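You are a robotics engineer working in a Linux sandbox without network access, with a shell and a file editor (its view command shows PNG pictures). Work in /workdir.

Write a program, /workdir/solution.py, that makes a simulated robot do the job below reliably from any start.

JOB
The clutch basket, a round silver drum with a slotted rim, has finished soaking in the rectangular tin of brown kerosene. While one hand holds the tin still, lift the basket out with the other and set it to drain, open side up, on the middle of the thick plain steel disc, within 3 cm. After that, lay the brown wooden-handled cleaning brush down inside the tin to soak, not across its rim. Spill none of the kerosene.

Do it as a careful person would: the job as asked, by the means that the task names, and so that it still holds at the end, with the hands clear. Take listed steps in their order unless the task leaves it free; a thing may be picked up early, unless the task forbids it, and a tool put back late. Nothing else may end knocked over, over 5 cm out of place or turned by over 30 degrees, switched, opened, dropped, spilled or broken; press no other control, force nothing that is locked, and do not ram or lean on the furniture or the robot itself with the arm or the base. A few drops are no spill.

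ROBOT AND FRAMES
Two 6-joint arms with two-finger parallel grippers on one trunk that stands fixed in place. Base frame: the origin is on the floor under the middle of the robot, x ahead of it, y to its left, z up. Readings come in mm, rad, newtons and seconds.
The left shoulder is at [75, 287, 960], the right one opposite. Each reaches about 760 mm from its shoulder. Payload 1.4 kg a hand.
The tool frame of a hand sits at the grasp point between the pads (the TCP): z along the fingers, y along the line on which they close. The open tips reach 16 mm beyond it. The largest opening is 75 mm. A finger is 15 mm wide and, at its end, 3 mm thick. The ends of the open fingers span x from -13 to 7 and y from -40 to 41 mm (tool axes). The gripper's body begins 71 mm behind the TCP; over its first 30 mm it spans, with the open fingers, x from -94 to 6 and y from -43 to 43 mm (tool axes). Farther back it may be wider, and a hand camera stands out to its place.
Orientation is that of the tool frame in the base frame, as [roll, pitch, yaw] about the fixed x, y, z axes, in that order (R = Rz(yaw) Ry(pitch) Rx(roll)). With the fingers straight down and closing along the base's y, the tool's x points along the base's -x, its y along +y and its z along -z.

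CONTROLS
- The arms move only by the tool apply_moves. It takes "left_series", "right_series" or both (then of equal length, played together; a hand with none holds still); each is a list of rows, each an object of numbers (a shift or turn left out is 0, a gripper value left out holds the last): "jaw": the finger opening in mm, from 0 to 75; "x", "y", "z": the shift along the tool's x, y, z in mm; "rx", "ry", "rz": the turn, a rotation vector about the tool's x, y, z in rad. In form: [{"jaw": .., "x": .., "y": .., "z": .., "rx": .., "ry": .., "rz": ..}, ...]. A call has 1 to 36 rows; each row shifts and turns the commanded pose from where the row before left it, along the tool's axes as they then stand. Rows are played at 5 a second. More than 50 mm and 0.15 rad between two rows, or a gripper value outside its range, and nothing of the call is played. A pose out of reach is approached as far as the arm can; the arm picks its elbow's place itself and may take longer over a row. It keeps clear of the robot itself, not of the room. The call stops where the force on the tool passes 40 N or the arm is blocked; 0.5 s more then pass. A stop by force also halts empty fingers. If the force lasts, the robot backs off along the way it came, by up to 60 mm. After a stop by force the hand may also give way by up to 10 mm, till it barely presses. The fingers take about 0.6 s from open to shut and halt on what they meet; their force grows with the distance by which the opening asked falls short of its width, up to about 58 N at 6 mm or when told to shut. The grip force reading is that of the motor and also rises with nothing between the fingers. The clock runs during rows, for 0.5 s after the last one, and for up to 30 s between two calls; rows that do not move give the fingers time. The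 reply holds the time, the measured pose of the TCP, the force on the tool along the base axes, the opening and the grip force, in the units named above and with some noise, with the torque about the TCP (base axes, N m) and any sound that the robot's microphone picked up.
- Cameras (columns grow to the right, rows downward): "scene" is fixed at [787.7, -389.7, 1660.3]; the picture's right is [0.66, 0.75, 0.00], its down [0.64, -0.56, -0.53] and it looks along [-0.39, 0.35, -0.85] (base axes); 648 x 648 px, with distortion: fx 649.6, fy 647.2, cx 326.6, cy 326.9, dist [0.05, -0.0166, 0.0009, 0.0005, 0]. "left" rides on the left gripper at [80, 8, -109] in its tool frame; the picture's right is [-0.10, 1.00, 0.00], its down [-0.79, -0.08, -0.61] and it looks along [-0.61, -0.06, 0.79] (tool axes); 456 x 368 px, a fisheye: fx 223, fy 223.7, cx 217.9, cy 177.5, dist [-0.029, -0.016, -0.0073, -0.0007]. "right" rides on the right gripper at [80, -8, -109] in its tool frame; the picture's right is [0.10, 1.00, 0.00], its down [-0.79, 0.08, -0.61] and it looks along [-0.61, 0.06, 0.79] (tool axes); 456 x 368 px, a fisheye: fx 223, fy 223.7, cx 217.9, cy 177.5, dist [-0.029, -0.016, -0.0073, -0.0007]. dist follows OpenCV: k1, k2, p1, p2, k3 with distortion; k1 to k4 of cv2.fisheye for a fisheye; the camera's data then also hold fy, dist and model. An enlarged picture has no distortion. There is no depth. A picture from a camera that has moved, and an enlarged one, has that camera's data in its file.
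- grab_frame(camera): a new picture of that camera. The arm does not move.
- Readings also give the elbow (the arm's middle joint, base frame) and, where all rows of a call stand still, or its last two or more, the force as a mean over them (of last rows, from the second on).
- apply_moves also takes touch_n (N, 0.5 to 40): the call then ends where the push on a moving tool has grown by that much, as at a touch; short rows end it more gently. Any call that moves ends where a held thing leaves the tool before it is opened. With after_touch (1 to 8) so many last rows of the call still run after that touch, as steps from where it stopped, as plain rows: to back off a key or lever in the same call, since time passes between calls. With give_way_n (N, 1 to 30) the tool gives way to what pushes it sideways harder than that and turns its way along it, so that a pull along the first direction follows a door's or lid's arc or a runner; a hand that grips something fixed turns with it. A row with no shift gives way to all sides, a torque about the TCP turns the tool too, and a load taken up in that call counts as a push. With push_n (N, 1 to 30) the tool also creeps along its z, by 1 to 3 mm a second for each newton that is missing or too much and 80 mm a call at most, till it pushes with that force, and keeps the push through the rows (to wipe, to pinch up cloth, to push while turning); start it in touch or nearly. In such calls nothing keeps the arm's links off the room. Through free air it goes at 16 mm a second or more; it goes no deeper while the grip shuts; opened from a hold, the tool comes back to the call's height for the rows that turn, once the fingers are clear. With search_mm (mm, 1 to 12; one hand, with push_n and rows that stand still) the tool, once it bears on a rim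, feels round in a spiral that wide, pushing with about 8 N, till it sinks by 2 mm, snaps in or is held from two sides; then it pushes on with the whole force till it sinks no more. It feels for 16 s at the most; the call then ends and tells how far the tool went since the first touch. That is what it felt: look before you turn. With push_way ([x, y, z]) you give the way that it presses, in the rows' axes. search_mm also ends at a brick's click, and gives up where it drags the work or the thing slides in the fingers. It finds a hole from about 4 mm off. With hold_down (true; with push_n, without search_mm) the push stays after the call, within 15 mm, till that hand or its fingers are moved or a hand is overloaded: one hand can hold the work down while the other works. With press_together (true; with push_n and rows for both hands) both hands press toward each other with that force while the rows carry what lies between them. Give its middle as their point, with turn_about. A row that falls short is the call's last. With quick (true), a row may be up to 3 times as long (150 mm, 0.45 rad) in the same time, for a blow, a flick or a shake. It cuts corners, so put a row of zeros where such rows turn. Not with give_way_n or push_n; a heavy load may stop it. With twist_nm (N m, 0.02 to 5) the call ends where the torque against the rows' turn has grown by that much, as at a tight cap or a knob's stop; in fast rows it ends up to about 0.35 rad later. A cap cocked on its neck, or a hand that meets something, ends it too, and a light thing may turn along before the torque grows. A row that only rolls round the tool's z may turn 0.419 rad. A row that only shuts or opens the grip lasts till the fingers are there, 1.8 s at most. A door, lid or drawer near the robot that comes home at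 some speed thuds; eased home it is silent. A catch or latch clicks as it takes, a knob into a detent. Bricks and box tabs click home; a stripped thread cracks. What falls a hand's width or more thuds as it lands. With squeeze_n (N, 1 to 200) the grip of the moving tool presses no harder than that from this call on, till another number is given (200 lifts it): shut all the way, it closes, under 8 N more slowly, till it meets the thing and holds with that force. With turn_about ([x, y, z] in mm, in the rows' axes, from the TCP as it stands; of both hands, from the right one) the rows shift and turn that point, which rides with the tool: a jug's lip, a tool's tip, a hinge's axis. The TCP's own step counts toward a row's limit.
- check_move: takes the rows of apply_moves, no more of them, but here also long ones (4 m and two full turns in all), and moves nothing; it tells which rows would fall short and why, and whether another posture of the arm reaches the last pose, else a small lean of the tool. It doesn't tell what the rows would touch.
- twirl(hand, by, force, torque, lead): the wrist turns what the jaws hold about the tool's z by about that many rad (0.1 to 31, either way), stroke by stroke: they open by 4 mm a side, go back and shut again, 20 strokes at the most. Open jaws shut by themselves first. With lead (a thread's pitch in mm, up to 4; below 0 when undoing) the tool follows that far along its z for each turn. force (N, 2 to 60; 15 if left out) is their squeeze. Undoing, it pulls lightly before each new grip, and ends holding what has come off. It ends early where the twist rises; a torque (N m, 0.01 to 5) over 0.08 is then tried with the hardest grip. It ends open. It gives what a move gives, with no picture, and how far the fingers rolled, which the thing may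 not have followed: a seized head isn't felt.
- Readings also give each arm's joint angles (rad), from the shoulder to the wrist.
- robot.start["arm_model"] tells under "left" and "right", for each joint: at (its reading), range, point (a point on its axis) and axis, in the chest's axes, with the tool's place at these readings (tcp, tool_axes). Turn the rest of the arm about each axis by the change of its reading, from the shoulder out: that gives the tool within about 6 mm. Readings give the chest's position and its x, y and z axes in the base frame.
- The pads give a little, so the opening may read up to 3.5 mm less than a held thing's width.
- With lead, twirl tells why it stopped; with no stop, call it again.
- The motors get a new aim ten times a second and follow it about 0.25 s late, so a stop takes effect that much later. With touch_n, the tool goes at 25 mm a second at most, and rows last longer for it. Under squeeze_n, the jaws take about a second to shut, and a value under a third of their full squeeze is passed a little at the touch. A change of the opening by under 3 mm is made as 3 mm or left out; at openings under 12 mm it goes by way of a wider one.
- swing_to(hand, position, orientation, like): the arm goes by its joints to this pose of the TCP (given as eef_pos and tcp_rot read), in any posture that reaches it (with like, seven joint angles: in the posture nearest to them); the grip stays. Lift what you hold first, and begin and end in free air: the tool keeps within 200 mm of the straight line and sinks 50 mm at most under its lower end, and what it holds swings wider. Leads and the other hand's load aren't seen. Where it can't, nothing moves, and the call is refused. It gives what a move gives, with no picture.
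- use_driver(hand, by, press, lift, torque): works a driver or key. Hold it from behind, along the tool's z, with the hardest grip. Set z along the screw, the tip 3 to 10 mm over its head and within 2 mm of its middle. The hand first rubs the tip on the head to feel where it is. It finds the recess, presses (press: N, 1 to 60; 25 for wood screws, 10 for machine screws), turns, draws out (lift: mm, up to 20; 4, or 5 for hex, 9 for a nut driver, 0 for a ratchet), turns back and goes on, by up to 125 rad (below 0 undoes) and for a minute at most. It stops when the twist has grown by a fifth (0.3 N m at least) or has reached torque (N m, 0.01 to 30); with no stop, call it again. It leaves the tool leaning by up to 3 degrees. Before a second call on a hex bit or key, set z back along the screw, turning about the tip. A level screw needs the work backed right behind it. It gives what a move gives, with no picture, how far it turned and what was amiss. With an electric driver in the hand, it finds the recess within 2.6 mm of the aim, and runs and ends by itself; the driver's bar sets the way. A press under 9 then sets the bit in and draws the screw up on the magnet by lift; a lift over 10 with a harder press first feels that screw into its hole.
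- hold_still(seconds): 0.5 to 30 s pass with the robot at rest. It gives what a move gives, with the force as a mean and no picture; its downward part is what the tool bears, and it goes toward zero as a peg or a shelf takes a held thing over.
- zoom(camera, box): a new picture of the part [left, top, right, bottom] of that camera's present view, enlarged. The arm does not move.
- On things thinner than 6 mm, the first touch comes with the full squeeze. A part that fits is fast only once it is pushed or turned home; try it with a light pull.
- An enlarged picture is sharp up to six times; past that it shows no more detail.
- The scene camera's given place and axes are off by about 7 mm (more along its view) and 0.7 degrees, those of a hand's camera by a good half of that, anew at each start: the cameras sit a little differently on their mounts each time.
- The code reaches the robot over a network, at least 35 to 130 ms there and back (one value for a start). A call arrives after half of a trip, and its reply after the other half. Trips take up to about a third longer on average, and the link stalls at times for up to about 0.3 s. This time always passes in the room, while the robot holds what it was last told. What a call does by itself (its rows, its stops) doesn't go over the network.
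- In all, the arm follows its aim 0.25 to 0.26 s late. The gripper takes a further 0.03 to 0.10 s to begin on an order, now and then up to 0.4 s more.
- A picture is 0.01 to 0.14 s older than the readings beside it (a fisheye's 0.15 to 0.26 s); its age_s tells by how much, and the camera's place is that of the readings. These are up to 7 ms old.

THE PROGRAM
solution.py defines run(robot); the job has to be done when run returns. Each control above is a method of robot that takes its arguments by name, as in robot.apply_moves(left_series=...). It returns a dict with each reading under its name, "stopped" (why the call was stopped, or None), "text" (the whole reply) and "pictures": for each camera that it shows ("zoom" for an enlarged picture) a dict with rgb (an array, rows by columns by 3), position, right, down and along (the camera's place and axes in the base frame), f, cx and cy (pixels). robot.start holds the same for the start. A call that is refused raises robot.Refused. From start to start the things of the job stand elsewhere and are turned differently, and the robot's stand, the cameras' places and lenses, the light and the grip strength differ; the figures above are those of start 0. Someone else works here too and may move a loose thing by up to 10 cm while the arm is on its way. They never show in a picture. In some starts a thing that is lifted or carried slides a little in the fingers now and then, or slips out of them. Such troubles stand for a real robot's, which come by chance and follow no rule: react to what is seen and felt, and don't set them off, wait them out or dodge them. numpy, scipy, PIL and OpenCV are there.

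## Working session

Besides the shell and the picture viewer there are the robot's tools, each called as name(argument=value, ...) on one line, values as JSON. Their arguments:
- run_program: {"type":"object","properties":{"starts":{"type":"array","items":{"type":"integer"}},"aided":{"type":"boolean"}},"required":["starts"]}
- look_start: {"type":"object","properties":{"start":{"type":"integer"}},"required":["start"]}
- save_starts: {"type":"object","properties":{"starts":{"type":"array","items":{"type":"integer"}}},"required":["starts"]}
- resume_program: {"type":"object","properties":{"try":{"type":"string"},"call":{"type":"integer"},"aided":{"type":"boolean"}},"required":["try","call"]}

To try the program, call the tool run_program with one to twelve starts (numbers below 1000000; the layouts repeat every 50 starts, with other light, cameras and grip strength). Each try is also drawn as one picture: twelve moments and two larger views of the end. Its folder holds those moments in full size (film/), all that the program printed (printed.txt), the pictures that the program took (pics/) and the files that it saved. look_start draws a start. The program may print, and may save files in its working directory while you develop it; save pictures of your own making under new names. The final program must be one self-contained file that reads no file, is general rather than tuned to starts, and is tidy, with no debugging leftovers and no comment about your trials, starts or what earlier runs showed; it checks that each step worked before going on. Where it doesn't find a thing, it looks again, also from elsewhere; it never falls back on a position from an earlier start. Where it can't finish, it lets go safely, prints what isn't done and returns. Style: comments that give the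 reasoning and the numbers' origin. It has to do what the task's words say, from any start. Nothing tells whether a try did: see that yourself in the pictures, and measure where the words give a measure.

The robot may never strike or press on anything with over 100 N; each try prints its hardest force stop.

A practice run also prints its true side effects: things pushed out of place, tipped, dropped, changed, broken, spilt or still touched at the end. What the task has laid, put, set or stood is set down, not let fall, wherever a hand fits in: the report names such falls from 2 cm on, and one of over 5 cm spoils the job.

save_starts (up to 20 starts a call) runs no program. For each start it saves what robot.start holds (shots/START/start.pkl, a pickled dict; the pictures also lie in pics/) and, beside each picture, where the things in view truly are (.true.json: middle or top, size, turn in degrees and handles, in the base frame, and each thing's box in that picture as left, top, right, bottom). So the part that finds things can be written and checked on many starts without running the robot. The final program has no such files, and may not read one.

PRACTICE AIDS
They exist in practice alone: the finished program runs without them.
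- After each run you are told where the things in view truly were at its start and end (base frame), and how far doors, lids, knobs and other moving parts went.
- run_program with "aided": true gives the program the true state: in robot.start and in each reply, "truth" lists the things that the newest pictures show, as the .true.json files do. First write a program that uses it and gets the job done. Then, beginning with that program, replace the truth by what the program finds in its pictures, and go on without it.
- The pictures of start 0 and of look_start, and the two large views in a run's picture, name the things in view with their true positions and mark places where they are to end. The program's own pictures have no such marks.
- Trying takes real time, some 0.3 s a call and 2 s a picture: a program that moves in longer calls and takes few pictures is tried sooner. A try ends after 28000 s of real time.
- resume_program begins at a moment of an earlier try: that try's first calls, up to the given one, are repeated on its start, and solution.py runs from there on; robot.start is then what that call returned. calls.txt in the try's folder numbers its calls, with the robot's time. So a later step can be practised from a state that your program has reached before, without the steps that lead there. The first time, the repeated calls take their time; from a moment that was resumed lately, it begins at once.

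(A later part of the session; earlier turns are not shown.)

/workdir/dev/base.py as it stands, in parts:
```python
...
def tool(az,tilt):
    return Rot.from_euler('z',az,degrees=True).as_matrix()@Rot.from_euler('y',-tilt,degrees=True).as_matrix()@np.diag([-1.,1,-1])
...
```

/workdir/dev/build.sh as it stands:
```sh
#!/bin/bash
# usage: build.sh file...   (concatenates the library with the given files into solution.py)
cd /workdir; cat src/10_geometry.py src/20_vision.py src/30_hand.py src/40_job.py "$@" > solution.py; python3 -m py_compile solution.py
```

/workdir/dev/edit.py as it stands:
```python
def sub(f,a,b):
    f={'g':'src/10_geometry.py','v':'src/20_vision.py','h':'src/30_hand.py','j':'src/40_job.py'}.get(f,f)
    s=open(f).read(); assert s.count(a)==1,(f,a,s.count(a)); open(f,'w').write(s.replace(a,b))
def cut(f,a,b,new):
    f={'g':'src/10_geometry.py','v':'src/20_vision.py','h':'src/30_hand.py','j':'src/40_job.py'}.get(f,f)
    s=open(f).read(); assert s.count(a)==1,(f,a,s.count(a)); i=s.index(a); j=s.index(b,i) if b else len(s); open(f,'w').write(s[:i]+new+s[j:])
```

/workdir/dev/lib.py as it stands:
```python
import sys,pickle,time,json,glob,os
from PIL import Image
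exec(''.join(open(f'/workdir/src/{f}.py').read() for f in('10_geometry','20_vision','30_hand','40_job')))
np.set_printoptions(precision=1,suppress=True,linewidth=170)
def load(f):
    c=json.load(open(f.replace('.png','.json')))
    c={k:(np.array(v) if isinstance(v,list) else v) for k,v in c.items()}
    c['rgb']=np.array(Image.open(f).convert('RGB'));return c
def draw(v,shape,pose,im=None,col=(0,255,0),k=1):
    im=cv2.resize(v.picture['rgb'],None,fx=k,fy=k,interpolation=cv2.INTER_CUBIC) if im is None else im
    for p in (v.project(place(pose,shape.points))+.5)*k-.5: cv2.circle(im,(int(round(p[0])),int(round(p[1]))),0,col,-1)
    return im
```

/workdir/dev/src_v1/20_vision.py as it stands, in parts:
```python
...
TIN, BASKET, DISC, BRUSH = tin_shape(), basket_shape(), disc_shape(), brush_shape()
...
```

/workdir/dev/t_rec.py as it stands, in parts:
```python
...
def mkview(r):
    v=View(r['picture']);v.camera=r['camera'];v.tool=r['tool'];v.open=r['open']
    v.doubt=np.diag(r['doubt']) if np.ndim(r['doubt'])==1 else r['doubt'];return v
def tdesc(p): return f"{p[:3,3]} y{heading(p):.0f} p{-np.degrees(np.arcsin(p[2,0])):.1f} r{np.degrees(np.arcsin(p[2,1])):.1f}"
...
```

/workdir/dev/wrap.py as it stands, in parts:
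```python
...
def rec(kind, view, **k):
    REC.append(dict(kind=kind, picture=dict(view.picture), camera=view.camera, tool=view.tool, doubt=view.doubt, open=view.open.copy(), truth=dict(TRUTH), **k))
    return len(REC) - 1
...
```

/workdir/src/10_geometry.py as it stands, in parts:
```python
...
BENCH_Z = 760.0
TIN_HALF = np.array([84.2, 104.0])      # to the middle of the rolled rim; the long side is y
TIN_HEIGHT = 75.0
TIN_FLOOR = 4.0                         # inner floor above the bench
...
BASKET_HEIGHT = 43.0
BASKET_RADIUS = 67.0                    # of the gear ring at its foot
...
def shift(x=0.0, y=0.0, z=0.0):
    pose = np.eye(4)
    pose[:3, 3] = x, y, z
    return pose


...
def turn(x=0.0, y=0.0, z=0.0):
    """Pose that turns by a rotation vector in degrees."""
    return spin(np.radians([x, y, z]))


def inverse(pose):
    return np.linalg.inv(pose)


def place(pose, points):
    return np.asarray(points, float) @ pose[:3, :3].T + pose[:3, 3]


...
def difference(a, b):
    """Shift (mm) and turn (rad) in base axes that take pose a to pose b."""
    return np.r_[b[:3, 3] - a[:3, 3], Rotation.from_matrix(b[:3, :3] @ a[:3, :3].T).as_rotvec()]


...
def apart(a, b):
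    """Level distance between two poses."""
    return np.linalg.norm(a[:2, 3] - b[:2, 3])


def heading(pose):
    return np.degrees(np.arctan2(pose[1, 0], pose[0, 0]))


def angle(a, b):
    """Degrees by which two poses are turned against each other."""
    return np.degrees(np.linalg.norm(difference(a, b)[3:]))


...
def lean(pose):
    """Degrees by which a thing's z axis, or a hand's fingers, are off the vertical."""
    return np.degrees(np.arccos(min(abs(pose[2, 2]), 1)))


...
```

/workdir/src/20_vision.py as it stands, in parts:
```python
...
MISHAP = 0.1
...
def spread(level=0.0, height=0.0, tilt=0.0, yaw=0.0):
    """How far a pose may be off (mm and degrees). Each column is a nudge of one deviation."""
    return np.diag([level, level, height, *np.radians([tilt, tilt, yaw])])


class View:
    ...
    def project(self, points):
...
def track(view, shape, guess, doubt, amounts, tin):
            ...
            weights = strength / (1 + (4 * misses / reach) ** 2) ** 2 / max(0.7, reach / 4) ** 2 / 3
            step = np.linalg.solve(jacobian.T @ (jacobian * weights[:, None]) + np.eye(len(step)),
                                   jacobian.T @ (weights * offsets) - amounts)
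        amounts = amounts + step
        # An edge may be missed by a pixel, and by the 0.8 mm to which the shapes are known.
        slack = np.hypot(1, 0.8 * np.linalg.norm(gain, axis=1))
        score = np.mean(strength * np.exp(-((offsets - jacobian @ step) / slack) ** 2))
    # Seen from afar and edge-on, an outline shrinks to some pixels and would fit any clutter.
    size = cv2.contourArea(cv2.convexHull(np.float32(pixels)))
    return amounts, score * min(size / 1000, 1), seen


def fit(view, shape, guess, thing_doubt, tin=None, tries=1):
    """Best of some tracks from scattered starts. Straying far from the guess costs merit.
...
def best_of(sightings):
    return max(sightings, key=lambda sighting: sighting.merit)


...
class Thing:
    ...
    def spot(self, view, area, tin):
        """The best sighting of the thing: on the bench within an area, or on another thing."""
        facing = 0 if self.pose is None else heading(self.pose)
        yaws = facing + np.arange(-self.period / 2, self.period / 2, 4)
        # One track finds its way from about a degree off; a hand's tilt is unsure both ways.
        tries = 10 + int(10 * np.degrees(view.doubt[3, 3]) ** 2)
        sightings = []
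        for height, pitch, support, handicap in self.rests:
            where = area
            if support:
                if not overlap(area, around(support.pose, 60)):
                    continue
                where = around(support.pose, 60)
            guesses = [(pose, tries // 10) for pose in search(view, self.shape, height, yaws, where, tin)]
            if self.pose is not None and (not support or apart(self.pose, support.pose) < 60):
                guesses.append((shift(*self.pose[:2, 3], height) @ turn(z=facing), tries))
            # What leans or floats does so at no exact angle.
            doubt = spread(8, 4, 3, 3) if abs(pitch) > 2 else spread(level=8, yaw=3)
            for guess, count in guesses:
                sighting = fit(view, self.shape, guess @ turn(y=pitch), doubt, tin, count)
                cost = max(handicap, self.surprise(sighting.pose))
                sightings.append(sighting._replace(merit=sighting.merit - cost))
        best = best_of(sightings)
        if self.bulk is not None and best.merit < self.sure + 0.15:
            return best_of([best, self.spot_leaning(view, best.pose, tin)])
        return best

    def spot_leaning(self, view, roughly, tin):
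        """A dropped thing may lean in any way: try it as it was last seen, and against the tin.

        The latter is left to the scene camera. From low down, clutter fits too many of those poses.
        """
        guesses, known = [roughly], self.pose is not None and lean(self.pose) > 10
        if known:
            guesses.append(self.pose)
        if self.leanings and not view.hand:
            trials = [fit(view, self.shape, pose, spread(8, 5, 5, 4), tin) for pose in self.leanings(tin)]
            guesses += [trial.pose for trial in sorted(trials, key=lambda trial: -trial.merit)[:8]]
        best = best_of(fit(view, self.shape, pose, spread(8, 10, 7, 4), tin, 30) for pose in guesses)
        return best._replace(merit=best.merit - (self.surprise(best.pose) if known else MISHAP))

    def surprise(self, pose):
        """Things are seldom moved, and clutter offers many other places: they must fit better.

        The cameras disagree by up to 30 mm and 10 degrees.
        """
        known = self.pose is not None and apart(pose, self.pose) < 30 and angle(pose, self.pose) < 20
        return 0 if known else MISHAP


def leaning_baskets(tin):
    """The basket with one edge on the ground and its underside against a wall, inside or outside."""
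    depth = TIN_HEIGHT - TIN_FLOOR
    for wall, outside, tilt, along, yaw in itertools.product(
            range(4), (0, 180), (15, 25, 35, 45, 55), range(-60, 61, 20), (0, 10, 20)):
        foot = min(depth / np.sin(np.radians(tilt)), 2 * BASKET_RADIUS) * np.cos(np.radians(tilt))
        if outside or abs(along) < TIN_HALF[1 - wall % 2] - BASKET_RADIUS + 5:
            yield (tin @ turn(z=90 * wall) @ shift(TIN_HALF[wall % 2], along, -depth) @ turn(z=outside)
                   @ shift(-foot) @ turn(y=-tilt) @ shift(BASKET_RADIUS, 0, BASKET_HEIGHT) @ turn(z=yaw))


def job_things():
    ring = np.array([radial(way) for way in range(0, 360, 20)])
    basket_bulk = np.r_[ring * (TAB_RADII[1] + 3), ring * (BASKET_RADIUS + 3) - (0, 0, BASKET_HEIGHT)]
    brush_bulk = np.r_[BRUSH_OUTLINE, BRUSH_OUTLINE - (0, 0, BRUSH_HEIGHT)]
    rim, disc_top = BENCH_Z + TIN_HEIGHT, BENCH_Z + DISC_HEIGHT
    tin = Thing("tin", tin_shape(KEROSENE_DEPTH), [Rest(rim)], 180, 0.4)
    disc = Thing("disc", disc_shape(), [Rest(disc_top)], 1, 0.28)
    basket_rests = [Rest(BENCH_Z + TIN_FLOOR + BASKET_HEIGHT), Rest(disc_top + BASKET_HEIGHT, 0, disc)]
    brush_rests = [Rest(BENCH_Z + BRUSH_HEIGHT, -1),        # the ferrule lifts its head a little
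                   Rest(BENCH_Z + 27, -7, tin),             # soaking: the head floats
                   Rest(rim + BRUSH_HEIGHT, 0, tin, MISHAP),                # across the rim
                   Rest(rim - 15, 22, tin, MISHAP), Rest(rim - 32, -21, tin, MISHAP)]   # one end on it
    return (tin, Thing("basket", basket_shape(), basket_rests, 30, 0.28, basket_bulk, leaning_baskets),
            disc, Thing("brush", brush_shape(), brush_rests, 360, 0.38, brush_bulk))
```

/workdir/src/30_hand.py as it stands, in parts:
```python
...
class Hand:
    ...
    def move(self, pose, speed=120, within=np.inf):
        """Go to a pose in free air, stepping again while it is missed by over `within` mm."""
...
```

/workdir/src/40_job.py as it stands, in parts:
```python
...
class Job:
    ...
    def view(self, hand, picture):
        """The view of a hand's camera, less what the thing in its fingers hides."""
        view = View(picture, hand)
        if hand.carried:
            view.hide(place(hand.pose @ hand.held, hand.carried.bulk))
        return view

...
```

```bash
cd /workdir; cut -c1-170 runs/021_start1/log.txt | head -40; grep -n "#2[0-9]\|#1[3-9]\|!" runs/022_start23/log.txt | cut -c1-170 | head -30
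```

```text
 60.2 #0 spot brush scene m0.71 [689.9 239.4 772.5] y104 p-1 r0 hand [ 0.   0.   2.2 -0.  -0.   0. ] T[684.0, 243.0, 767.0] y105.0 s1
 60.2 #1 spot disc scene m0.80 [ 663.2 -246.5  786. ] y-0 p-0 r0 hand [ 0.   0.   0.8 -0.  -0.   0. ] T[662.0, -244.0, 773.0] y113.0 s0
 60.2 #2 spot basket scene m0.58 [617.6 -60.9 842.2] y-91 p-33 r-0 hand [ 0.   0.  -1.8 -0.  -0.   0. ] T[606.0, -66.0, 818.0] y-91.0 s32
 71.1 right plan [ 632.1 -113.7  866.3] az17 t47
 76.1 #3 spot tin right m0.64 [617.  -30.5 835. ] y-1 p-0 r0 hand [-1.1 -0.9  1.4 -2.7  0.6  1.1] T[611.0, -31.0, 797.0] y-90.0 s0
 76.1 #4 spot basket right m0.61 [610.4 -56.2 839.9] y-92 p-32 r1 hand [ 0.4 -0.3  0.4 -0.1 -0.2 -0.2] T[606.0, -66.0, 818.0] y-91.0 s32
 81.2 #5 spot tin right m0.55 [618.3 -31.7 835. ] y-1 p-0 r0 hand [-0.1  0.1 -0.4 -0.1 -0.1  0.1] T[611.0, -31.0, 797.0] y-90.0 s0
 81.2 #6 spot basket right m0.56 [610.5 -57.3 838.9] y-92 p-32 r1 hand [-0.   0.1  0.2  0.   0.   0. ] T[606.0, -65.0, 818.0] y-91.0 s32
 83.4   ! play the right hand stopped short: out of reach
 83.4   ! lower the right hand stopped short: out of reach
 86.5 right plan [651.  -98.9 854.2] az48 t40
 89.8 #7 spot tin right m0.63 [618.1 -31.  835. ] y-1 p-0 r0 hand [-0.  -0.  -1.8  0.2  0.6 -0. ] T[611.0, -31.0, 797.0] y-90.0 s0
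 89.8 #8 spot basket right m0.62 [611.1 -57.5 839.3] y-92 p-32 r1 hand [-0.   0.  -0.1  0.   0.   0. ] T[606.0, -65.0, 818.0] y-91.0 s32
 92.7 right MISS [651.6 -99.  900. ] az48 t39 [ 0.2  0.9  7.6  0.4 -0.5 -0. ] [-0.4  0.6 -2.   1.3 -0.2 -0.3]
 93.6 #9 spot tin right m0.51 [617.1 -28.6 835. ] y-0 p-0 r0 hand [ 0.1 -0.2 -0.2  0.4 -0.  -0. ] T[611.0, -31.0, 797.0] y-90.0 s0
 93.6 #10 spot basket right m0.60 [610.7 -54.6 838.4] y-92 p-32 r1 hand [ 0.  -0.2  0.1 -0.   0.   0. ] T[606.0, -65.0, 818.0] y-91.0 s32
 97.3 right lowered [650.9 -77.9 883.2] az48 t40 [ 0.6  0.7 -2.5  0.1 -0.1  0.1]
100.2 right lowered [651.  -93.2 858.6] az48 t40 [ 1.1 -1.   2.4  0.1 -0.1  0.1]
102.3 right grip 5.1
106.3 right MISS [645.9 -91.5 851.7] az47 t40 [-6.1 -1.3 -6.4 -0.7  1.4  0. ] [-0.3 -2.3 -2.3 -0.8  0.  -0.7]
114.0 right plan [ 694.  -289.1  815.1] az44 t56
123.4 right MISS [ 680.  -289.1  900. ] az44 t56 [-3.1 -0.4 -8.7  0.1  0.8  0.1] [-0.4 -2.2 -4.1 -1.3 -4.2  1.6]
123.4 #11 held basket m0.15 [ 642.3 -251.1  910.6] y-92 p-0 r-2 slid [-0.4 -0.5  4.8 -0.4  1.2  0.3] open 5.3 T[636.0, -244.0, 872.0] y-93.0 s9
123.4 #12 spot disc right m0.79 [ 667.5 -242.6  786. ] y-1 p-0 r0 hand [ 0.3  0.4 -5.2 -0.   0.8 -0.1] T[662.0, -244.0, 773.0] y113.0 s0
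132.9 right lowered [ 698.3 -285.1  825.1] az44 t56 [-3.  -0.3 -2.7 -0.1  0.8  0.5]
134.3 right touch 5.2 [ 0.1  1.5  5.2  0.2 -0.   0.1]
137.2 right release [ 697.7 -287.1  820. ] az43 t56
141.5 #13 spot basket right m0.56 [ 660.  -244.8  829. ] y-95 p-0 r0 hand [ 0.  -0.  -0.1 -0.1 -0.1 -0. ] T[657.0, -241.0, 808.0] y-94.0 s0
141.5 #14 spot disc right m0.09 [ 705.8 -246.7  786. ] y-2 p-0 r0 hand [-0.   0.3  1.   0.2 -0.1  0. ] T[662.0, -244.0, 773.0] y113.0 s0
146.9 right MISS [ 280. -220. 1010.] az-0 t0 [ 5.7  4.3  9.8  0.7 -1.2 -0.3] [-0.4 -0.1 -0.8  1.4  0.1 -0.2]
148.1 left release [592.3  64.  831.2] az3 t36
150.8 #15 spot tin left m0.51 [622.9 -41.3 835. ] y2 p-0 r0 hand [ 1.4  0.1 -5.8 -0.   2.3  0.6] T[611.0, -32.0, 797.0] y-90.0 s0
153.8 left plan [694.8 220.  776.3] az-36 t40
159.2 #16 spot brush left m0.82 [682.3 236.4 772.5] y106 p-1 r0 hand [ 0.   0.2  0.5 -0.5  0.  -0.2] T[684.0, 243.0, 767.0] y105.0 s1
159.2 left plan [688.  217.1 776.3] az-44 t40
165.3 #17 spot brush left m0.80 [681.1 235.5 772.5] y107 p-1 r0 hand [ 0.1  0.1  0.2 -0.4 -0.3 -0. ] T[684.0, 243.0, 767.0] y105.0 s1
173.0 left lowered [686.9 216.2 782.3] az-43 t40 [-0.3  0.2 -1.9  0.1  0.5 -0. ]
175.5 left touch -2.0 [ 0.7 -0.7 -2.  -0.6 -0.6  0. ]
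178.3 left grip 20.0
180.6   ! play the left hand stopped short: stopped in row 9 (left hand): the held thing left the tool; the commanded pose is now the measured one
25: 76.1 #13 held basket m0.31 [ 553.  -166.2  904.8] y-4 p0 r-0 slid [ 0.4 -0.3 -0.2  0.3 -0.3  0.1] open 5.3 T[548.0, -164.0, 883.0] y-91.0 s3
26: 76.1 #14 spot disc right m0.55 [ 557.9 -173.5  786. ] y-1 p-0 r0 hand [-0.1  0.3  1.2  0.   0.1  0. ] T[554.0, -176.0, 773.0] y-159.0 s0
31: 92.0 #15 spot basket right m0.24 [ 610.3 -264.7  806. ] y-4 p-0 r0 hand [ 0.1  0.1  1.4  0.1 -0.   0. ] T[617.0, -257.0, 797.0] y-95.0 s14
32: 94.4 #16 spot basket right m0.29 [ 621.6 -251.2  806. ] y-3 p-0 r0 hand [-1.1  0.5  3.3  1.5 -0.6 -0.9] T[617.0, -257.0, 797.0] y-95.0 s14
33:100.8 #17 spot disc right m0.15 [ 670.2 -225.5  786. ] y-2 p-0 r0 hand [ 0.  -0.1  0.4 -0.  -0.  -0. ] T[554.0, -176.0, 773.0] y-159.0 s0
35:105.4 #18 spot basket right m0.25 [ 611.6 -237.9  806. ] y-4 p-0 r0 hand [-0.   0.1  0.8  0.   0.1 -0.2] T[617.0, -257.0, 797.0] y-95.0 s14
36:107.9 #19 spot basket right m0.31 [ 620.6 -254.6  806. ] y-4 p-0 r0 hand [-0.1  1.2  5.4  1.3 -4.6  2.3] T[617.0, -257.0, 797.0] y-95.0 s14
37:117.9 #20 spot basket right m0.20 [ 617.7 -258.1  806. ] y-5 p-0 r0 hand [ 0.2  0.2  3.1 -0.3 -0.3  0.2] T[617.0, -257.0, 797.0] y-95.0 s14
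38:122.6 #21 spot basket right m0.30 [ 620.2 -253.7  806. ] y-4 p-0 r0 hand [ 0.2 -0.4  3.   0.7  0.1 -0. ] T[617.0, -257.0, 797.0] y-95.0 s14
39:134.7   ! lower something is in the way of the right hand
41:139.9 #22 spot basket right m0.26 [ 620.9 -255.4  806. ] y-5 p-0 r0 hand [-0.   0.1  0.4 -0.   0.   0.1] T[619.0, -258.0, 797.0] y-96.0 s14
42:142.2 #23 spot basket right m0.34 [ 622.6 -255.1  806. ] y-5 p-0 r0 hand [-1.   0.5 -0.2 -0.6  0.7  0.6] T[619.0, -258.0, 797.0] y-96.0 s14
43:151.2 #24 spot basket right m0.20 [ 619.4 -259.6  806. ] y-5 p-0 r0 hand [ 0.2  0.3  2.3 -0.2 -0.2  0.2] T[619.0, -258.0, 797.0] y-96.0 s14
44:157.1 #25 spot basket right m0.30 [ 623.7 -251.7  806. ] y-4 p-0 r0 hand [-0.6 -1.1  3.  -4.2 -3.5 -1.1] T[619.0, -258.0, 797.0] y-96.0 s14
45:169.3   ! lower something is in the way of the right hand
47:174.9 #26 spot basket right m0.43 [ 630.9 -262.6  834.4] y-13 p6 r9 hand [-0.3  0.2 -0.9 -0.1  0.1 -0. ] T[628.0, -257.0, 796.0] y-101.0 s13
49:179.8 #27 spot basket right m0.59 [ 634.7 -268.2  834.1] y-13 p7 r8 hand [-0.2  0.3  0.1  0.1  0.1  0.1] T[628.0, -257.0, 796.0] y-101.0 s13
50:184.0 #28 spot basket right m0.56 [ 635.1 -265.6  830.3] y-12 p7 r8 hand [-0.  -0.2  0.6  0.  -0.  -0.1] T[628.0, -257.0, 796.0] y-101.0 s13
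55:212.2 #29 held basket m0.28 [ 616.2 -247.9  899.9] y-13 p1 r-0 slid [ 0.6  0.5 -3.9 -0.5  0.8 -0.1] open 5.3 T[609.0, -244.0, 863.0] y-101.0 s6
57:214.8   ! play the right hand stopped short: stopped in row 4 (right hand): the held thing left the tool; the commanded pose is now the measured one
58:214.8   ! move the right hand stopped short: stopped in row 4 (right hand): the held thing left the tool; the commanded pose is now the measured one
```

```bash
cd /workdir; cat > dev/x.py <<'E'
from t_rec import *
r=pickle.load(open('runs/021_start1/rec.pkl','rb'))[10]
things={t.name:t for t in job_things()};th=things['basket'];things['tin'].pose=r['tin'];th.pose=r['pose'];v=mkview(r);T=r['truth']
things['disc'].pose=shift(*T['disc']['centre'][:2],786) if 'disc' in T else shift(600,-300,786)
th.sure=.38
b=th.spot(v,r['area'],r['tin']);print(b.merit,tdesc(b.pose),difference(v.tool,b.tool),tdesc(th.pose))
c=fit(v,th.shape,th.pose,spread(8,10,7,4),r['tin'],30);print(c.merit,tdesc(c.pose))
im=draw(v,th.shape,v.tool@inverse(b.tool)@b.pose,k=2);im=draw(v,th.shape,v.tool@inverse(c.tool)@c.pose,im,(255,0,0),2)
Image.fromarray(im).save('dev/a.png')
E
time python3 dev/x.py
```

```text
0.5671497823594635 [769.9 -70.2 835.5] y-169 p-26.8 r-4.3 [ 0.   0.   0.1  0.  -0.   0. ] [611.1 -57.5 839.3] y-92 p-32.1 r1.2
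0.6279990301251475 [611.8 -51.7 836.2] y-92 p-31.7 r1.2
real	0m7.465s
user	0m7.528s
sys	0m0.115s
```

View /workdir/dev/a.png

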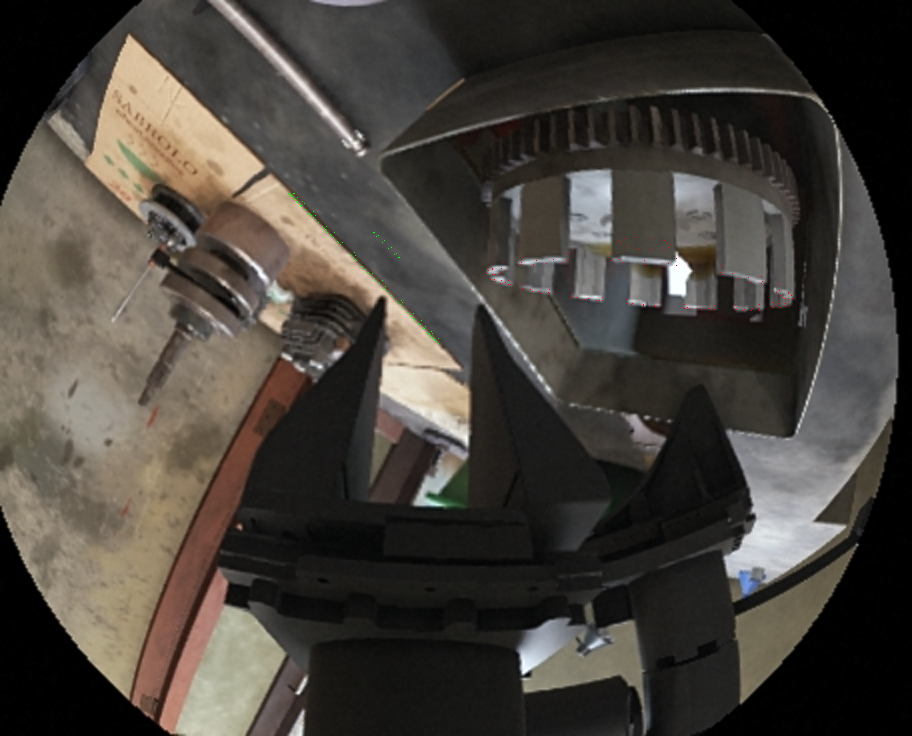

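```bash
cd /workdir; cp -r src dev/src_v6; cat > /tmp/e.py <<'E'
from edit import *
sub('v','''    size = cv2.contourArea(cv2.convexHull(np.float32(pixels)))
''','''    outline = view.project(place(pose, shape.points[used] * (1, 1, 0)))
    size = cv2.contourArea(cv2.convexHull(np.float32(outline)))
''')
sub('v','''        best = best_of(fit(view, self.shape, pose, spread(8, 10, 7, 4), tin, 30) for pose in guesses)
        return best._replace(merit=best.merit - (self.surprise(best.pose) if known else MISHAP))
''','''        fits = (fit(view, self.shape, pose, spread(8, 10, 7, 4), tin, 30) for pose in guesses)
        return best_of(self.charged(sighting, 0 if known else MISHAP) for sighting in fits)
''')
sub('v','''                cost = max(handicap, self.surprise(sighting.pose))
                sightings.append(sighting._replace(merit=sighting.merit - cost))
''','''                sightings.append(self.charged(sighting, handicap))
''')
cut('v','    def surprise(self, pose):','def leaning_baskets','''    def charged(self, sighting, handicap):
        """Things are seldom moved, and clutter offers many other places: those must fit better.

        The cameras disagree by up to 30 mm and 10 degrees, so that much is no move.
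        """
        stayed = (self.pose is not None and apart(sighting.pose, self.pose) < 30
                  and angle(sighting.pose, self.pose) < 20)
        return sighting._replace(merit=sighting.merit - (handicap if stayed else MISHAP))


''')
sub('v','basket_rests, 30, 0.28,','basket_rests, 30, 0.37,')
E
PYTHONPATH=dev python3 /tmp/e.py; cat > dev/lean.py <<'E'
from t_rec import *
from multiprocessing import Pool
items=[]
for f in sorted(glob.glob('runs/0*/rec.pkl')):
    try: R=pickle.load(open(f,'rb'))
    except Exception: continue
    for n,r in enumerate(R):
        T=r['truth'].get(r['name'])
        if r['kind']=='spot' and r['name']=='basket' and T and (T.get('tilt') or 0)>8 and f>'runs/021': items.append((f[5:-8],n,r))
print(len(items))
def one(a):
    f,n,r=a;things={t.name:t for t in job_things()};th=things['basket'];things['tin'].pose=r['tin'];th.pose=r['pose'];v=mkview(r);T=r['truth']
    things['disc'].pose=shift(*T['disc']['centre'][:2],786) if 'disc' in T else shift(600,-300,786)
    b=th.spot(v,r['area'],r['tin']);t=T['basket']
    return f"{f} {n} {'scene' if r['picture']['rgb'].shape[0]>600 else 'hand'} old {r['result'][0]:.2f} new {b.merit:.2f} {tdesc(b.pose)} lean {lean(b.pose):.0f} T {t['centre']} {t['tilt']}"
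with Pool(2) as p:
    for l in p.map(one,items,1): print(l)
E
time python3 dev/lean.py
```

```text
47
021_start1 2 scene old 0.58 new 0.61 [608.4 -55.5 834.1] y-91 p-32.8 r0.0 lean 33 T [606.0, -66.0, 818.0] 32
021_start1 4 hand old 0.61 new 0.65 [612.6 -53.9 836.6] y-92 p-31.9 r0.9 lean 32 T [606.0, -66.0, 818.0] 32
021_start1 6 hand old 0.56 new 0.62 [612.9 -55.8 836.7] y-92 p-32.0 r1.3 lean 32 T [606.0, -65.0, 818.0] 32
021_start1 8 hand old 0.62 new 0.67 [613.3 -54.1 835.8] y-93 p-32.3 r1.4 lean 32 T [606.0, -65.0, 818.0] 32
021_start1 10 hand old 0.60 new 0.63 [611.8 -51.5 836. ] y-92 p-31.7 r1.1 lean 32 T [606.0, -65.0, 818.0] 32
022_start19 24 hand old 0.26 new 0.45 [ 662.6 -172.3  817.2] y0 p8.8 r-12.9 lean 16 T [663.0, -183.0, 799.0] 16
022_start19 25 hand old 0.30 new 0.30 [ 629.1 -188.8  807. ] y-14 p-0.0 r0.0 lean 0 T [663.0, -183.0, 799.0] 16
022_start19 27 hand old 0.31 new 0.36 [ 671.8 -182.4  807. ] y10 p-0.0 r0.0 lean 0 T [663.0, -183.0, 799.0] 16
022_start19 28 hand old 0.26 new 0.30 [ 668.9 -181.1  807. ] y10 p-0.0 r0.0 lean 0 T [663.0, -183.0, 799.0] 16
022_start19 29 hand old 0.30 new 0.33 [ 671.6 -180.7  807. ] y13 p-0.0 r0.0 lean 0 T [663.0, -183.0, 799.0] 16
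022_start23 15 hand old 0.24 new 0.29 [ 623.8 -256.7  803.6] y-14 p-1.5 r4.9 lean 5 T [617.0, -257.0, 797.0] 14
022_start23 16 hand old 0.29 new 0.31 [ 611.1 -253.8  807. ] y-16 p-0.0 r0.0 lean 0 T [617.0, -257.0, 797.0] 14
022_start23 18 hand old 0.25 new 0.25 [ 600.3 -251.9  807. ] y-14 p-0.0 r0.0 lean 0 T [617.0, -257.0, 797.0] 14
022_start23 19 hand old 0.31 new 0.32 [ 629.9 -264.2  807. ] y-3 p-0.0 r0.0 lean 0 T [617.0, -257.0, 797.0] 14
022_start23 20 hand old 0.20 new 0.26 [ 618.3 -258.1  811.7] y-5 p4.4 r8.8 lean 10 T [617.0, -257.0, 797.0] 14
022_start23 21 hand old 0.30 new 0.31 [ 602.8 -238.7  829. ] y9 p-0.0 r0.0 lean 0 T [617.0, -257.0, 797.0] 14
022_start23 22 hand old 0.26 new 0.27 [ 622.4 -249.8  807. ] y-11 p-0.0 r0.0 lean 0 T [619.0, -258.0, 797.0] 14
022_start23 23 hand old 0.34 new 0.34 [ 628.8 -253.5  807. ] y-7 p-0.0 r0.0 lean 0 T [619.0, -258.0, 797.0] 14
022_start23 24 hand old 0.20 new 0.27 [ 619.3 -258.9  814.2] y-6 p4.7 r9.6 lean 11 T [619.0, -258.0, 797.0] 14
022_start23 25 hand old 0.30 new 0.32 [ 607.  -235.2  807. ] y-19 p-0.0 r0.0 lean 0 T [619.0, -258.0, 797.0] 14
022_start23 26 hand old 0.43 new 0.28 [ 620.1 -253.8  807. ] y-8 p-0.0 r0.0 lean 0 T [628.0, -257.0, 796.0] 13
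022_start23 27 hand old 0.59 new 0.63 [ 638.6 -268.6  831.4] y-13 p6.7 r8.5 lean 11 T [628.0, -257.0, 796.0] 13
022_start23 28 hand old 0.56 new 0.62 [ 638.1 -265.3  828.4] y-12 p6.6 r8.3 lean 11 T [628.0, -257.0, 796.0] 13
022_start23 31 hand old 0.50 new 0.36 [ 570.7 -283.2  812.1] y-29 p-5.6 r3.1 lean 6 T [554.0, -280.0, 797.0] 14
022_start23 32 hand old 0.57 new 0.62 [ 556.7 -292.7  830.2] y-25 p2.0 r13.5 lean 14 T [554.0, -280.0, 797.0] 14
022_start23 33 hand old 0.55 new 0.60 [ 557.7 -292.7  828.1] y-25 p1.7 r13.0 lean 13 T [554.0, -280.0, 797.0] 14
022_start26 17 hand old 0.31 new 0.36 [ 382.1 -288.5  807. ] y9 p-0.0 r0.0 lean 0 T [388.0, -279.0, 798.0] 15
022_start26 19 hand old 0.25 new 0.32 [ 387.6 -290.5  807. ] y-10 p-0.0 r0.0 lean 0 T [388.0, -279.0, 798.0] 15
022_start26 20 hand old 0.35 new 0.37 [ 381.7 -293.9  807. ] y-10 p-0.0 r0.0 lean 0 T [388.0, -279.0, 798.0] 15
022_start26 21 hand old 0.28 new 0.34 [ 394.  -286.7  807. ] y-10 p-0.0 r0.0 lean 0 T [388.0, -279.0, 798.0] 15
022_start26 22 hand old 0.34 new 0.33 [ 379.7 -294.6  807. ] y-10 p-0.0 r0.0 lean 0 T [388.0, -279.0, 798.0] 15
022_start26 23 hand old 0.32 new 0.34 [ 367.7 -296.1  807. ] y-11 p-0.0 r0.0 lean 0 T [388.0, -279.0, 798.0] 15
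022_start26 24 hand old 0.26 new 0.30 [ 385.7 -290.1  807. ] y-17 p-0.0 r0.0 lean 0 T [388.0, -279.0, 798.0] 15
022_start26 25 hand old 0.36 new 0.41 [ 366.7 -298.3  807. ] y-10 p-0.0 r0.0 lean 0 T [388.0, -279.0, 798.0] 15
022_start31 15 hand old 0.40 new 0.57 [ 454.3 -435.3  817.5] y0 p-9.6 r9.0 lean 13 T [466.0, -416.0, 799.0] 16
022_start31 17 hand old 0.27 new 0.53 [ 457.8 -429.2  818.1] y0 p-9.8 r9.0 lean 13 T [466.0, -416.0, 799.0] 16
022_start31 18 hand old 0.30 new 0.49 [ 451.4 -432.9  813.5] y-0 p-7.4 r8.0 lean 11 T [466.0, -416.0, 799.0] 16
022_start31 19 hand old 0.21 new 0.59 [ 453.  -426.9  818.4] y0 p-6.6 r8.5 lean 11 T [466.0, -416.0, 799.0] 16
022_start31 20 hand old 0.60 new 0.62 [ 450.  -427.9  815. ] y1 p-5.6 r7.3 lean 9 T [466.0, -416.0, 799.0] 16
022_start31 21 hand old 0.54 new 0.57 [ 455.  -435.1  823.8] y-29 p-2.8 r7.8 lean 8 T [466.0, -416.0, 799.0] 16
022_start31 22 hand old 0.46 new 0.53 [ 456.1 -433.1  822.5] y-28 p-2.8 r7.9 lean 8 T [466.0, -416.0, 799.0] 16
022_start33 16 hand old 0.28 new 0.32 [ 561.4 -312.3  812.1] y-1 p9.5 r1.3 lean 10 T [558.0, -307.0, 797.0] 15
022_start33 17 hand old 0.32 new 0.37 [ 549.5 -310.4  807. ] y-3 p-0.0 r0.0 lean 0 T [558.0, -307.0, 797.0] 15
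022_start33 19 hand old 0.26 new 0.27 [ 552.6 -317.   798.6] y-2 p2.2 r-0.5 lean 2 T [558.0, -307.0, 797.0] 15
022_start33 20 hand old 0.34 new 0.37 [ 551.7 -314.2  807. ] y-1 p-0.0 r0.0 lean 0 T [558.0, -307.0, 797.0] 15
022_start33 21 hand old 0.24 new 0.30 [ 569.4 -306.4  807. ] y2 p-0.0 r0.0 lean 0 T [558.0, -307.0, 797.0] 15
022_start33 22 hand old 0.36 new 0.38 [ 553.1 -313.9  807. ] y-2 p-0.0 r0.0 lean 0 T [558.0, -307.0, 797.0] 15
real	2m29.029s
user	4m44.513s
sys	0m1.626s
```

```bash
cd /workdir; cat > /tmp/e.py <<'E'
from edit import *
cut('v','    def spot_leaning(self','    def charged','''    def spot_leaning(self, view, roughly, tin):
        """A thing that has fallen may lean in any way: try it as last seen, and on other things."""
        guesses, known = [roughly], self.pose is not None and lean(self.pose) > 10
        if known:
            guesses.append(self.pose)
        if self.leanings:
            trials = [fit(view, self.shape, pose, spread(8, 5, 5, 4), tin)
                      for pose in self.leanings(roughly, None if view.hand else tin)]
            guesses += [trial.pose for trial in sorted(trials, key=lambda trial: -trial.merit)[:8]]
        fits = (fit(view, self.shape, pose, spread(8, 10, 7, 4), tin, 30) for pose in guesses)
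        return best_of(self.charged(sighting, 0 if known else MISHAP) for sighting in fits)

''')
cut('v','def leaning_baskets','    depth = TIN','''def leaning_baskets(roughly, tin):
    """The basket with one edge on the ground and its underside on the disc or against the tin.

    The tin is left to the scene camera: from low down, clutter fits too many of those poses.
    """
    for way, off, yaw in itertools.product(range(0, 360, 45), (-12, 0, 12), (0, 10, 20)):
        yield (shift(*roughly[:2, 3], BENCH_Z) @ turn(z=way) @ shift(off - BASKET_RADIUS + 12)
               @ turn(y=-15) @ shift(BASKET_RADIUS, 0, BASKET_HEIGHT) @ turn(z=yaw + heading(roughly) - way))
    if tin is None:
        return
''')
E
PYTHONPATH=dev python3 /tmp/e.py; sed -i "s/and f>'runs\/021'/and f>'runs\/022'/" dev/lean.py; time python3 dev/lean.py
```

```text
42
022_start19 24 hand old 0.26 new 0.47 [ 663.1 -172.2  818.8] y0 p8.9 r-13.0 lean 16 T [663.0, -183.0, 799.0] 16
022_start19 25 hand old 0.30 new 0.30 [ 629.1 -188.8  807. ] y-14 p-0.0 r0.0 lean 0 T [663.0, -183.0, 799.0] 16
022_start19 27 hand old 0.31 new 0.36 [ 671.8 -182.4  807. ] y10 p-0.0 r0.0 lean 0 T [663.0, -183.0, 799.0] 16
022_start19 28 hand old 0.26 new 0.43 [ 664.4 -173.5  817.7] y30 p13.3 r-7.7 lean 15 T [663.0, -183.0, 799.0] 16
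022_start19 29 hand old 0.30 new 0.46 [ 668.4 -175.   818.8] y30 p12.6 r-9.3 lean 16 T [663.0, -183.0, 799.0] 16
022_start23 15 hand old 0.24 new 0.55 [ 625.6 -263.9  815.3] y-7 p12.7 r12.6 lean 18 T [617.0, -257.0, 797.0] 14
022_start23 16 hand old 0.29 new 0.53 [ 622.6 -265.4  813.2] y-8 p12.3 r12.3 lean 18 T [617.0, -257.0, 797.0] 14
022_start23 18 hand old 0.25 new 0.56 [ 615.1 -263.   811.2] y-8 p13.4 r12.9 lean 19 T [617.0, -257.0, 797.0] 14
022_start23 19 hand old 0.31 new 0.32 [ 629.9 -264.2  807. ] y-3 p-0.0 r0.0 lean 0 T [617.0, -257.0, 797.0] 14
022_start23 20 hand old 0.20 new 0.39 [ 621.6 -261.9  817.5] y-6 p9.0 r15.0 lean 18 T [617.0, -257.0, 797.0] 14
022_start23 21 hand old 0.30 new 0.55 [ 620.3 -253.1  817.5] y25 p2.2 r18.7 lean 19 T [617.0, -257.0, 797.0] 14
022_start23 22 hand old 0.26 new 0.50 [ 625.7 -257.1  821.2] y-6 p8.7 r15.2 lean 18 T [619.0, -258.0, 797.0] 14
022_start23 23 hand old 0.34 new 0.45 [ 630.  -260.   822.7] y-6 p8.7 r14.3 lean 17 T [619.0, -258.0, 797.0] 14
022_start23 24 hand old 0.20 new 0.38 [ 623.1 -263.   819.5] y-6 p9.4 r14.8 lean 18 T [619.0, -258.0, 797.0] 14
022_start23 25 hand old 0.30 new 0.55 [ 621.5 -253.5  818.7] y-5 p11.2 r15.2 lean 19 T [619.0, -258.0, 797.0] 14
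022_start23 26 hand old 0.43 new 0.28 [ 620.1 -253.8  807. ] y-8 p-0.0 r0.0 lean 0 T [628.0, -257.0, 796.0] 13
022_start23 27 hand old 0.59 new 0.63 [ 639.7 -269.5  829.3] y-13 p6.7 r8.4 lean 11 T [628.0, -257.0, 796.0] 13
022_start23 28 hand old 0.56 new 0.62 [ 638.1 -265.3  828.4] y-12 p6.6 r8.3 lean 11 T [628.0, -257.0, 796.0] 13
022_start23 31 hand old 0.50 new 0.55 [ 569.5 -285.7  826.1] y-26 p-0.2 r15.3 lean 15 T [554.0, -280.0, 797.0] 14
022_start23 32 hand old 0.57 new 0.62 [ 556.5 -293.7  828.6] y-25 p2.1 r13.2 lean 13 T [554.0, -280.0, 797.0] 14
022_start23 33 hand old 0.55 new 0.60 [ 557.7 -292.7  828.1] y-25 p1.7 r13.0 lean 13 T [554.0, -280.0, 797.0] 14
022_start26 17 hand old 0.31 new 0.63 [ 386.4 -293.   820.6] y28 p-7.3 r10.4 lean 13 T [388.0, -279.0, 798.0] 15
022_start26 19 hand old 0.25 new 0.49 [ 385.7 -294.7  817.8] y-1 p-1.5 r13.3 lean 13 T [388.0, -279.0, 798.0] 15
022_start26 20 hand old 0.35 new 0.47 [ 381.8 -301.2  816.1] y-1 p-1.5 r13.2 lean 13 T [388.0, -279.0, 798.0] 15
022_start26 21 hand old 0.28 new 0.47 [ 389.2 -290.7  816.7] y-1 p-0.5 r12.3 lean 12 T [388.0, -279.0, 798.0] 15
022_start26 22 hand old 0.34 new 0.52 [ 381.  -300.   813.9] y-1 p-0.3 r12.3 lean 12 T [388.0, -279.0, 798.0] 15
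022_start26 23 hand old 0.32 new 0.48 [ 374.7 -299.6  808.4] y-3 p4.9 r11.3 lean 12 T [388.0, -279.0, 798.0] 15
022_start26 24 hand old 0.26 new 0.30 [ 385.7 -290.1  807. ] y-17 p-0.0 r0.0 lean 0 T [388.0, -279.0, 798.0] 15
022_start26 25 hand old 0.36 new 0.51 [ 370.  -304.2  808.9] y-3 p3.6 r11.7 lean 12 T [388.0, -279.0, 798.0] 15
022_start31 15 hand old 0.40 new 0.59 [ 454.4 -435.3  819.2] y-0 p-10.1 r9.3 lean 14 T [466.0, -416.0, 799.0] 16
022_start31 17 hand old 0.27 new 0.56 [ 457.2 -429.1  820.4] y0 p-10.1 r9.3 lean 14 T [466.0, -416.0, 799.0] 16
022_start31 18 hand old 0.30 new 0.51 [ 451.9 -429.7  818.5] y0 p-8.1 r9.1 lean 12 T [466.0, -416.0, 799.0] 16
022_start31 19 hand old 0.21 new 0.60 [ 452.7 -426.3  820.1] y0 p-6.5 r8.9 lean 11 T [466.0, -416.0, 799.0] 16
022_start31 20 hand old 0.60 new 0.64 [ 450.2 -421.8  817.3] y1 p-6.7 r9.7 lean 12 T [466.0, -416.0, 799.0] 16
022_start31 21 hand old 0.54 new 0.59 [ 454.7 -434.6  826.5] y-29 p-2.8 r8.1 lean 9 T [466.0, -416.0, 799.0] 16
022_start31 22 hand old 0.46 new 0.54 [ 455.9 -432.4  824.3] y-29 p-2.9 r8.1 lean 9 T [466.0, -416.0, 799.0] 16
022_start33 16 hand old 0.28 new 0.58 [ 563.3 -313.   817.9] y0 p15.2 r3.5 lean 16 T [558.0, -307.0, 797.0] 15
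022_start33 17 hand old 0.32 new 0.54 [ 550.3 -311.8  815.6] y0 p18.5 r3.3 lean 19 T [558.0, -307.0, 797.0] 15
022_start33 19 hand old 0.26 new 0.49 [ 572.5 -316.7  820.5] y1 p9.7 r3.8 lean 10 T [558.0, -307.0, 797.0] 15
022_start33 20 hand old 0.34 new 0.40 [ 560.8 -315.9  818.9] y2 p14.2 r2.8 lean 15 T [558.0, -307.0, 797.0] 15
022_start33 21 hand old 0.24 new 0.44 [ 567.4 -312.6  818.2] y3 p9.3 r5.2 lean 11 T [558.0, -307.0, 797.0] 15
022_start33 22 hand old 0.36 new 0.53 [ 568.5 -316.9  821.1] y1 p11.9 r3.8 lean 13 T [558.0, -307.0, 797.0] 15
real	2m25.799s
user	4m34.919s
sys	0m1.913s
```

```bash
cd /workdir; cat > /tmp/e.py <<'E'
from edit import *
cut('v','def leaning_baskets','def job_things','''def leaning_baskets(roughly, tin):
    """The basket with one edge on the ground, and its underside on the disc or against the tin."""
    def tipped(tilt):
        return turn(y=-tilt) @ shift(BASKET_RADIUS, 0, BASKET_HEIGHT)
    yaws, depth = (0, 10, 20), TIN_HEIGHT - TIN_FLOOR
    # On the disc's edge it leans by about 15 degrees, wherever it seems to be.
    for way, foot, yaw in itertools.product(range(0, 360, 45), (43, 55, 67), yaws):
        yield shift(*roughly[:2, 3], BENCH_Z) @ turn(z=way) @ shift(-foot) @ tipped(15) @ turn(z=yaw)
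    for wall, outside, tilt, along, yaw in itertools.product(
            range(0 if tin is None else 4), (0, 180), range(15, 56, 10), range(-60, 61, 20), yaws):
        foot = min(depth / np.sin(np.radians(tilt)), 2 * BASKET_RADIUS) * np.cos(np.radians(tilt))
        if outside or abs(along) < TIN_HALF[1 - wall % 2] - BASKET_RADIUS + 5:
            at_wall = tin @ turn(z=90 * wall) @ shift(TIN_HALF[wall % 2], along, -depth)
            yield at_wall @ turn(z=outside) @ shift(-foot) @ tipped(tilt) @ turn(z=yaw)


''')
sub('v','''        if self.leanings:
            trials''','''        if self.leanings:
            # From a hand, low down, clutter fits too many of the poses against the tin.
            trials''')
E
PYTHONPATH=dev python3 /tmp/e.py; time python3 dev/wrong.py basket brush
```

```text
basket 36
[[54.  57.7 57.9 59.  65.9 79.  82.3 83.1]
 [48.2 49.  49.8 52.3 55.8 68.6 72.3 73. ]
 [ 4.7  7.1  8.3 13.4 24.5 32.3 32.5 33. ]]
brush 36
[[49.9 50.9 53.5 57.4 74.  80.8 82.8 86.1]
 [41.8 43.9 44.5 48.8 63.9 70.8 71.7 76. ]
 [ 1.1  3.3  6.1  6.5 15.6 23.9 24.5 25.3]]
real	3m5.207s
user	5m49.574s
sys	0m2.997s
```

```bash
cd /workdir; cat > /tmp/e.py <<'E'
from edit import *
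sub('v','basket_rests, 30, 0.37,','basket_rests, 30, 0.38,')
sub('v','brush_rests, 360, 0.38,','brush_rests, 360, 0.36,')
E
PYTHONPATH=dev python3 /tmp/e.py; time python3 dev/t_scene.py; dev/build.sh dev/wrap.py
```

```text
tin merit min/10/50 [69.4 73.3 83.1] k 99.53 1.17 rel disc -0.12 0.5 off max 19.0
disc merit min/10/50 [84.1 93.7 96.7] k 99.65 1.0 rel disc 0.0 0.0 off max 20.0
basket merit min/10/50 [74.7 79.9 89.2] k 99.92 1.06 rel disc 0.27 0.41 off max 21.0
brush merit min/10/50 [56.6 78.8 87.4] k 100.79 1.28 rel disc 1.14 0.9 off max 30.0
real	1m43.284s
user	3m14.108s
sys	0m8.372s
```

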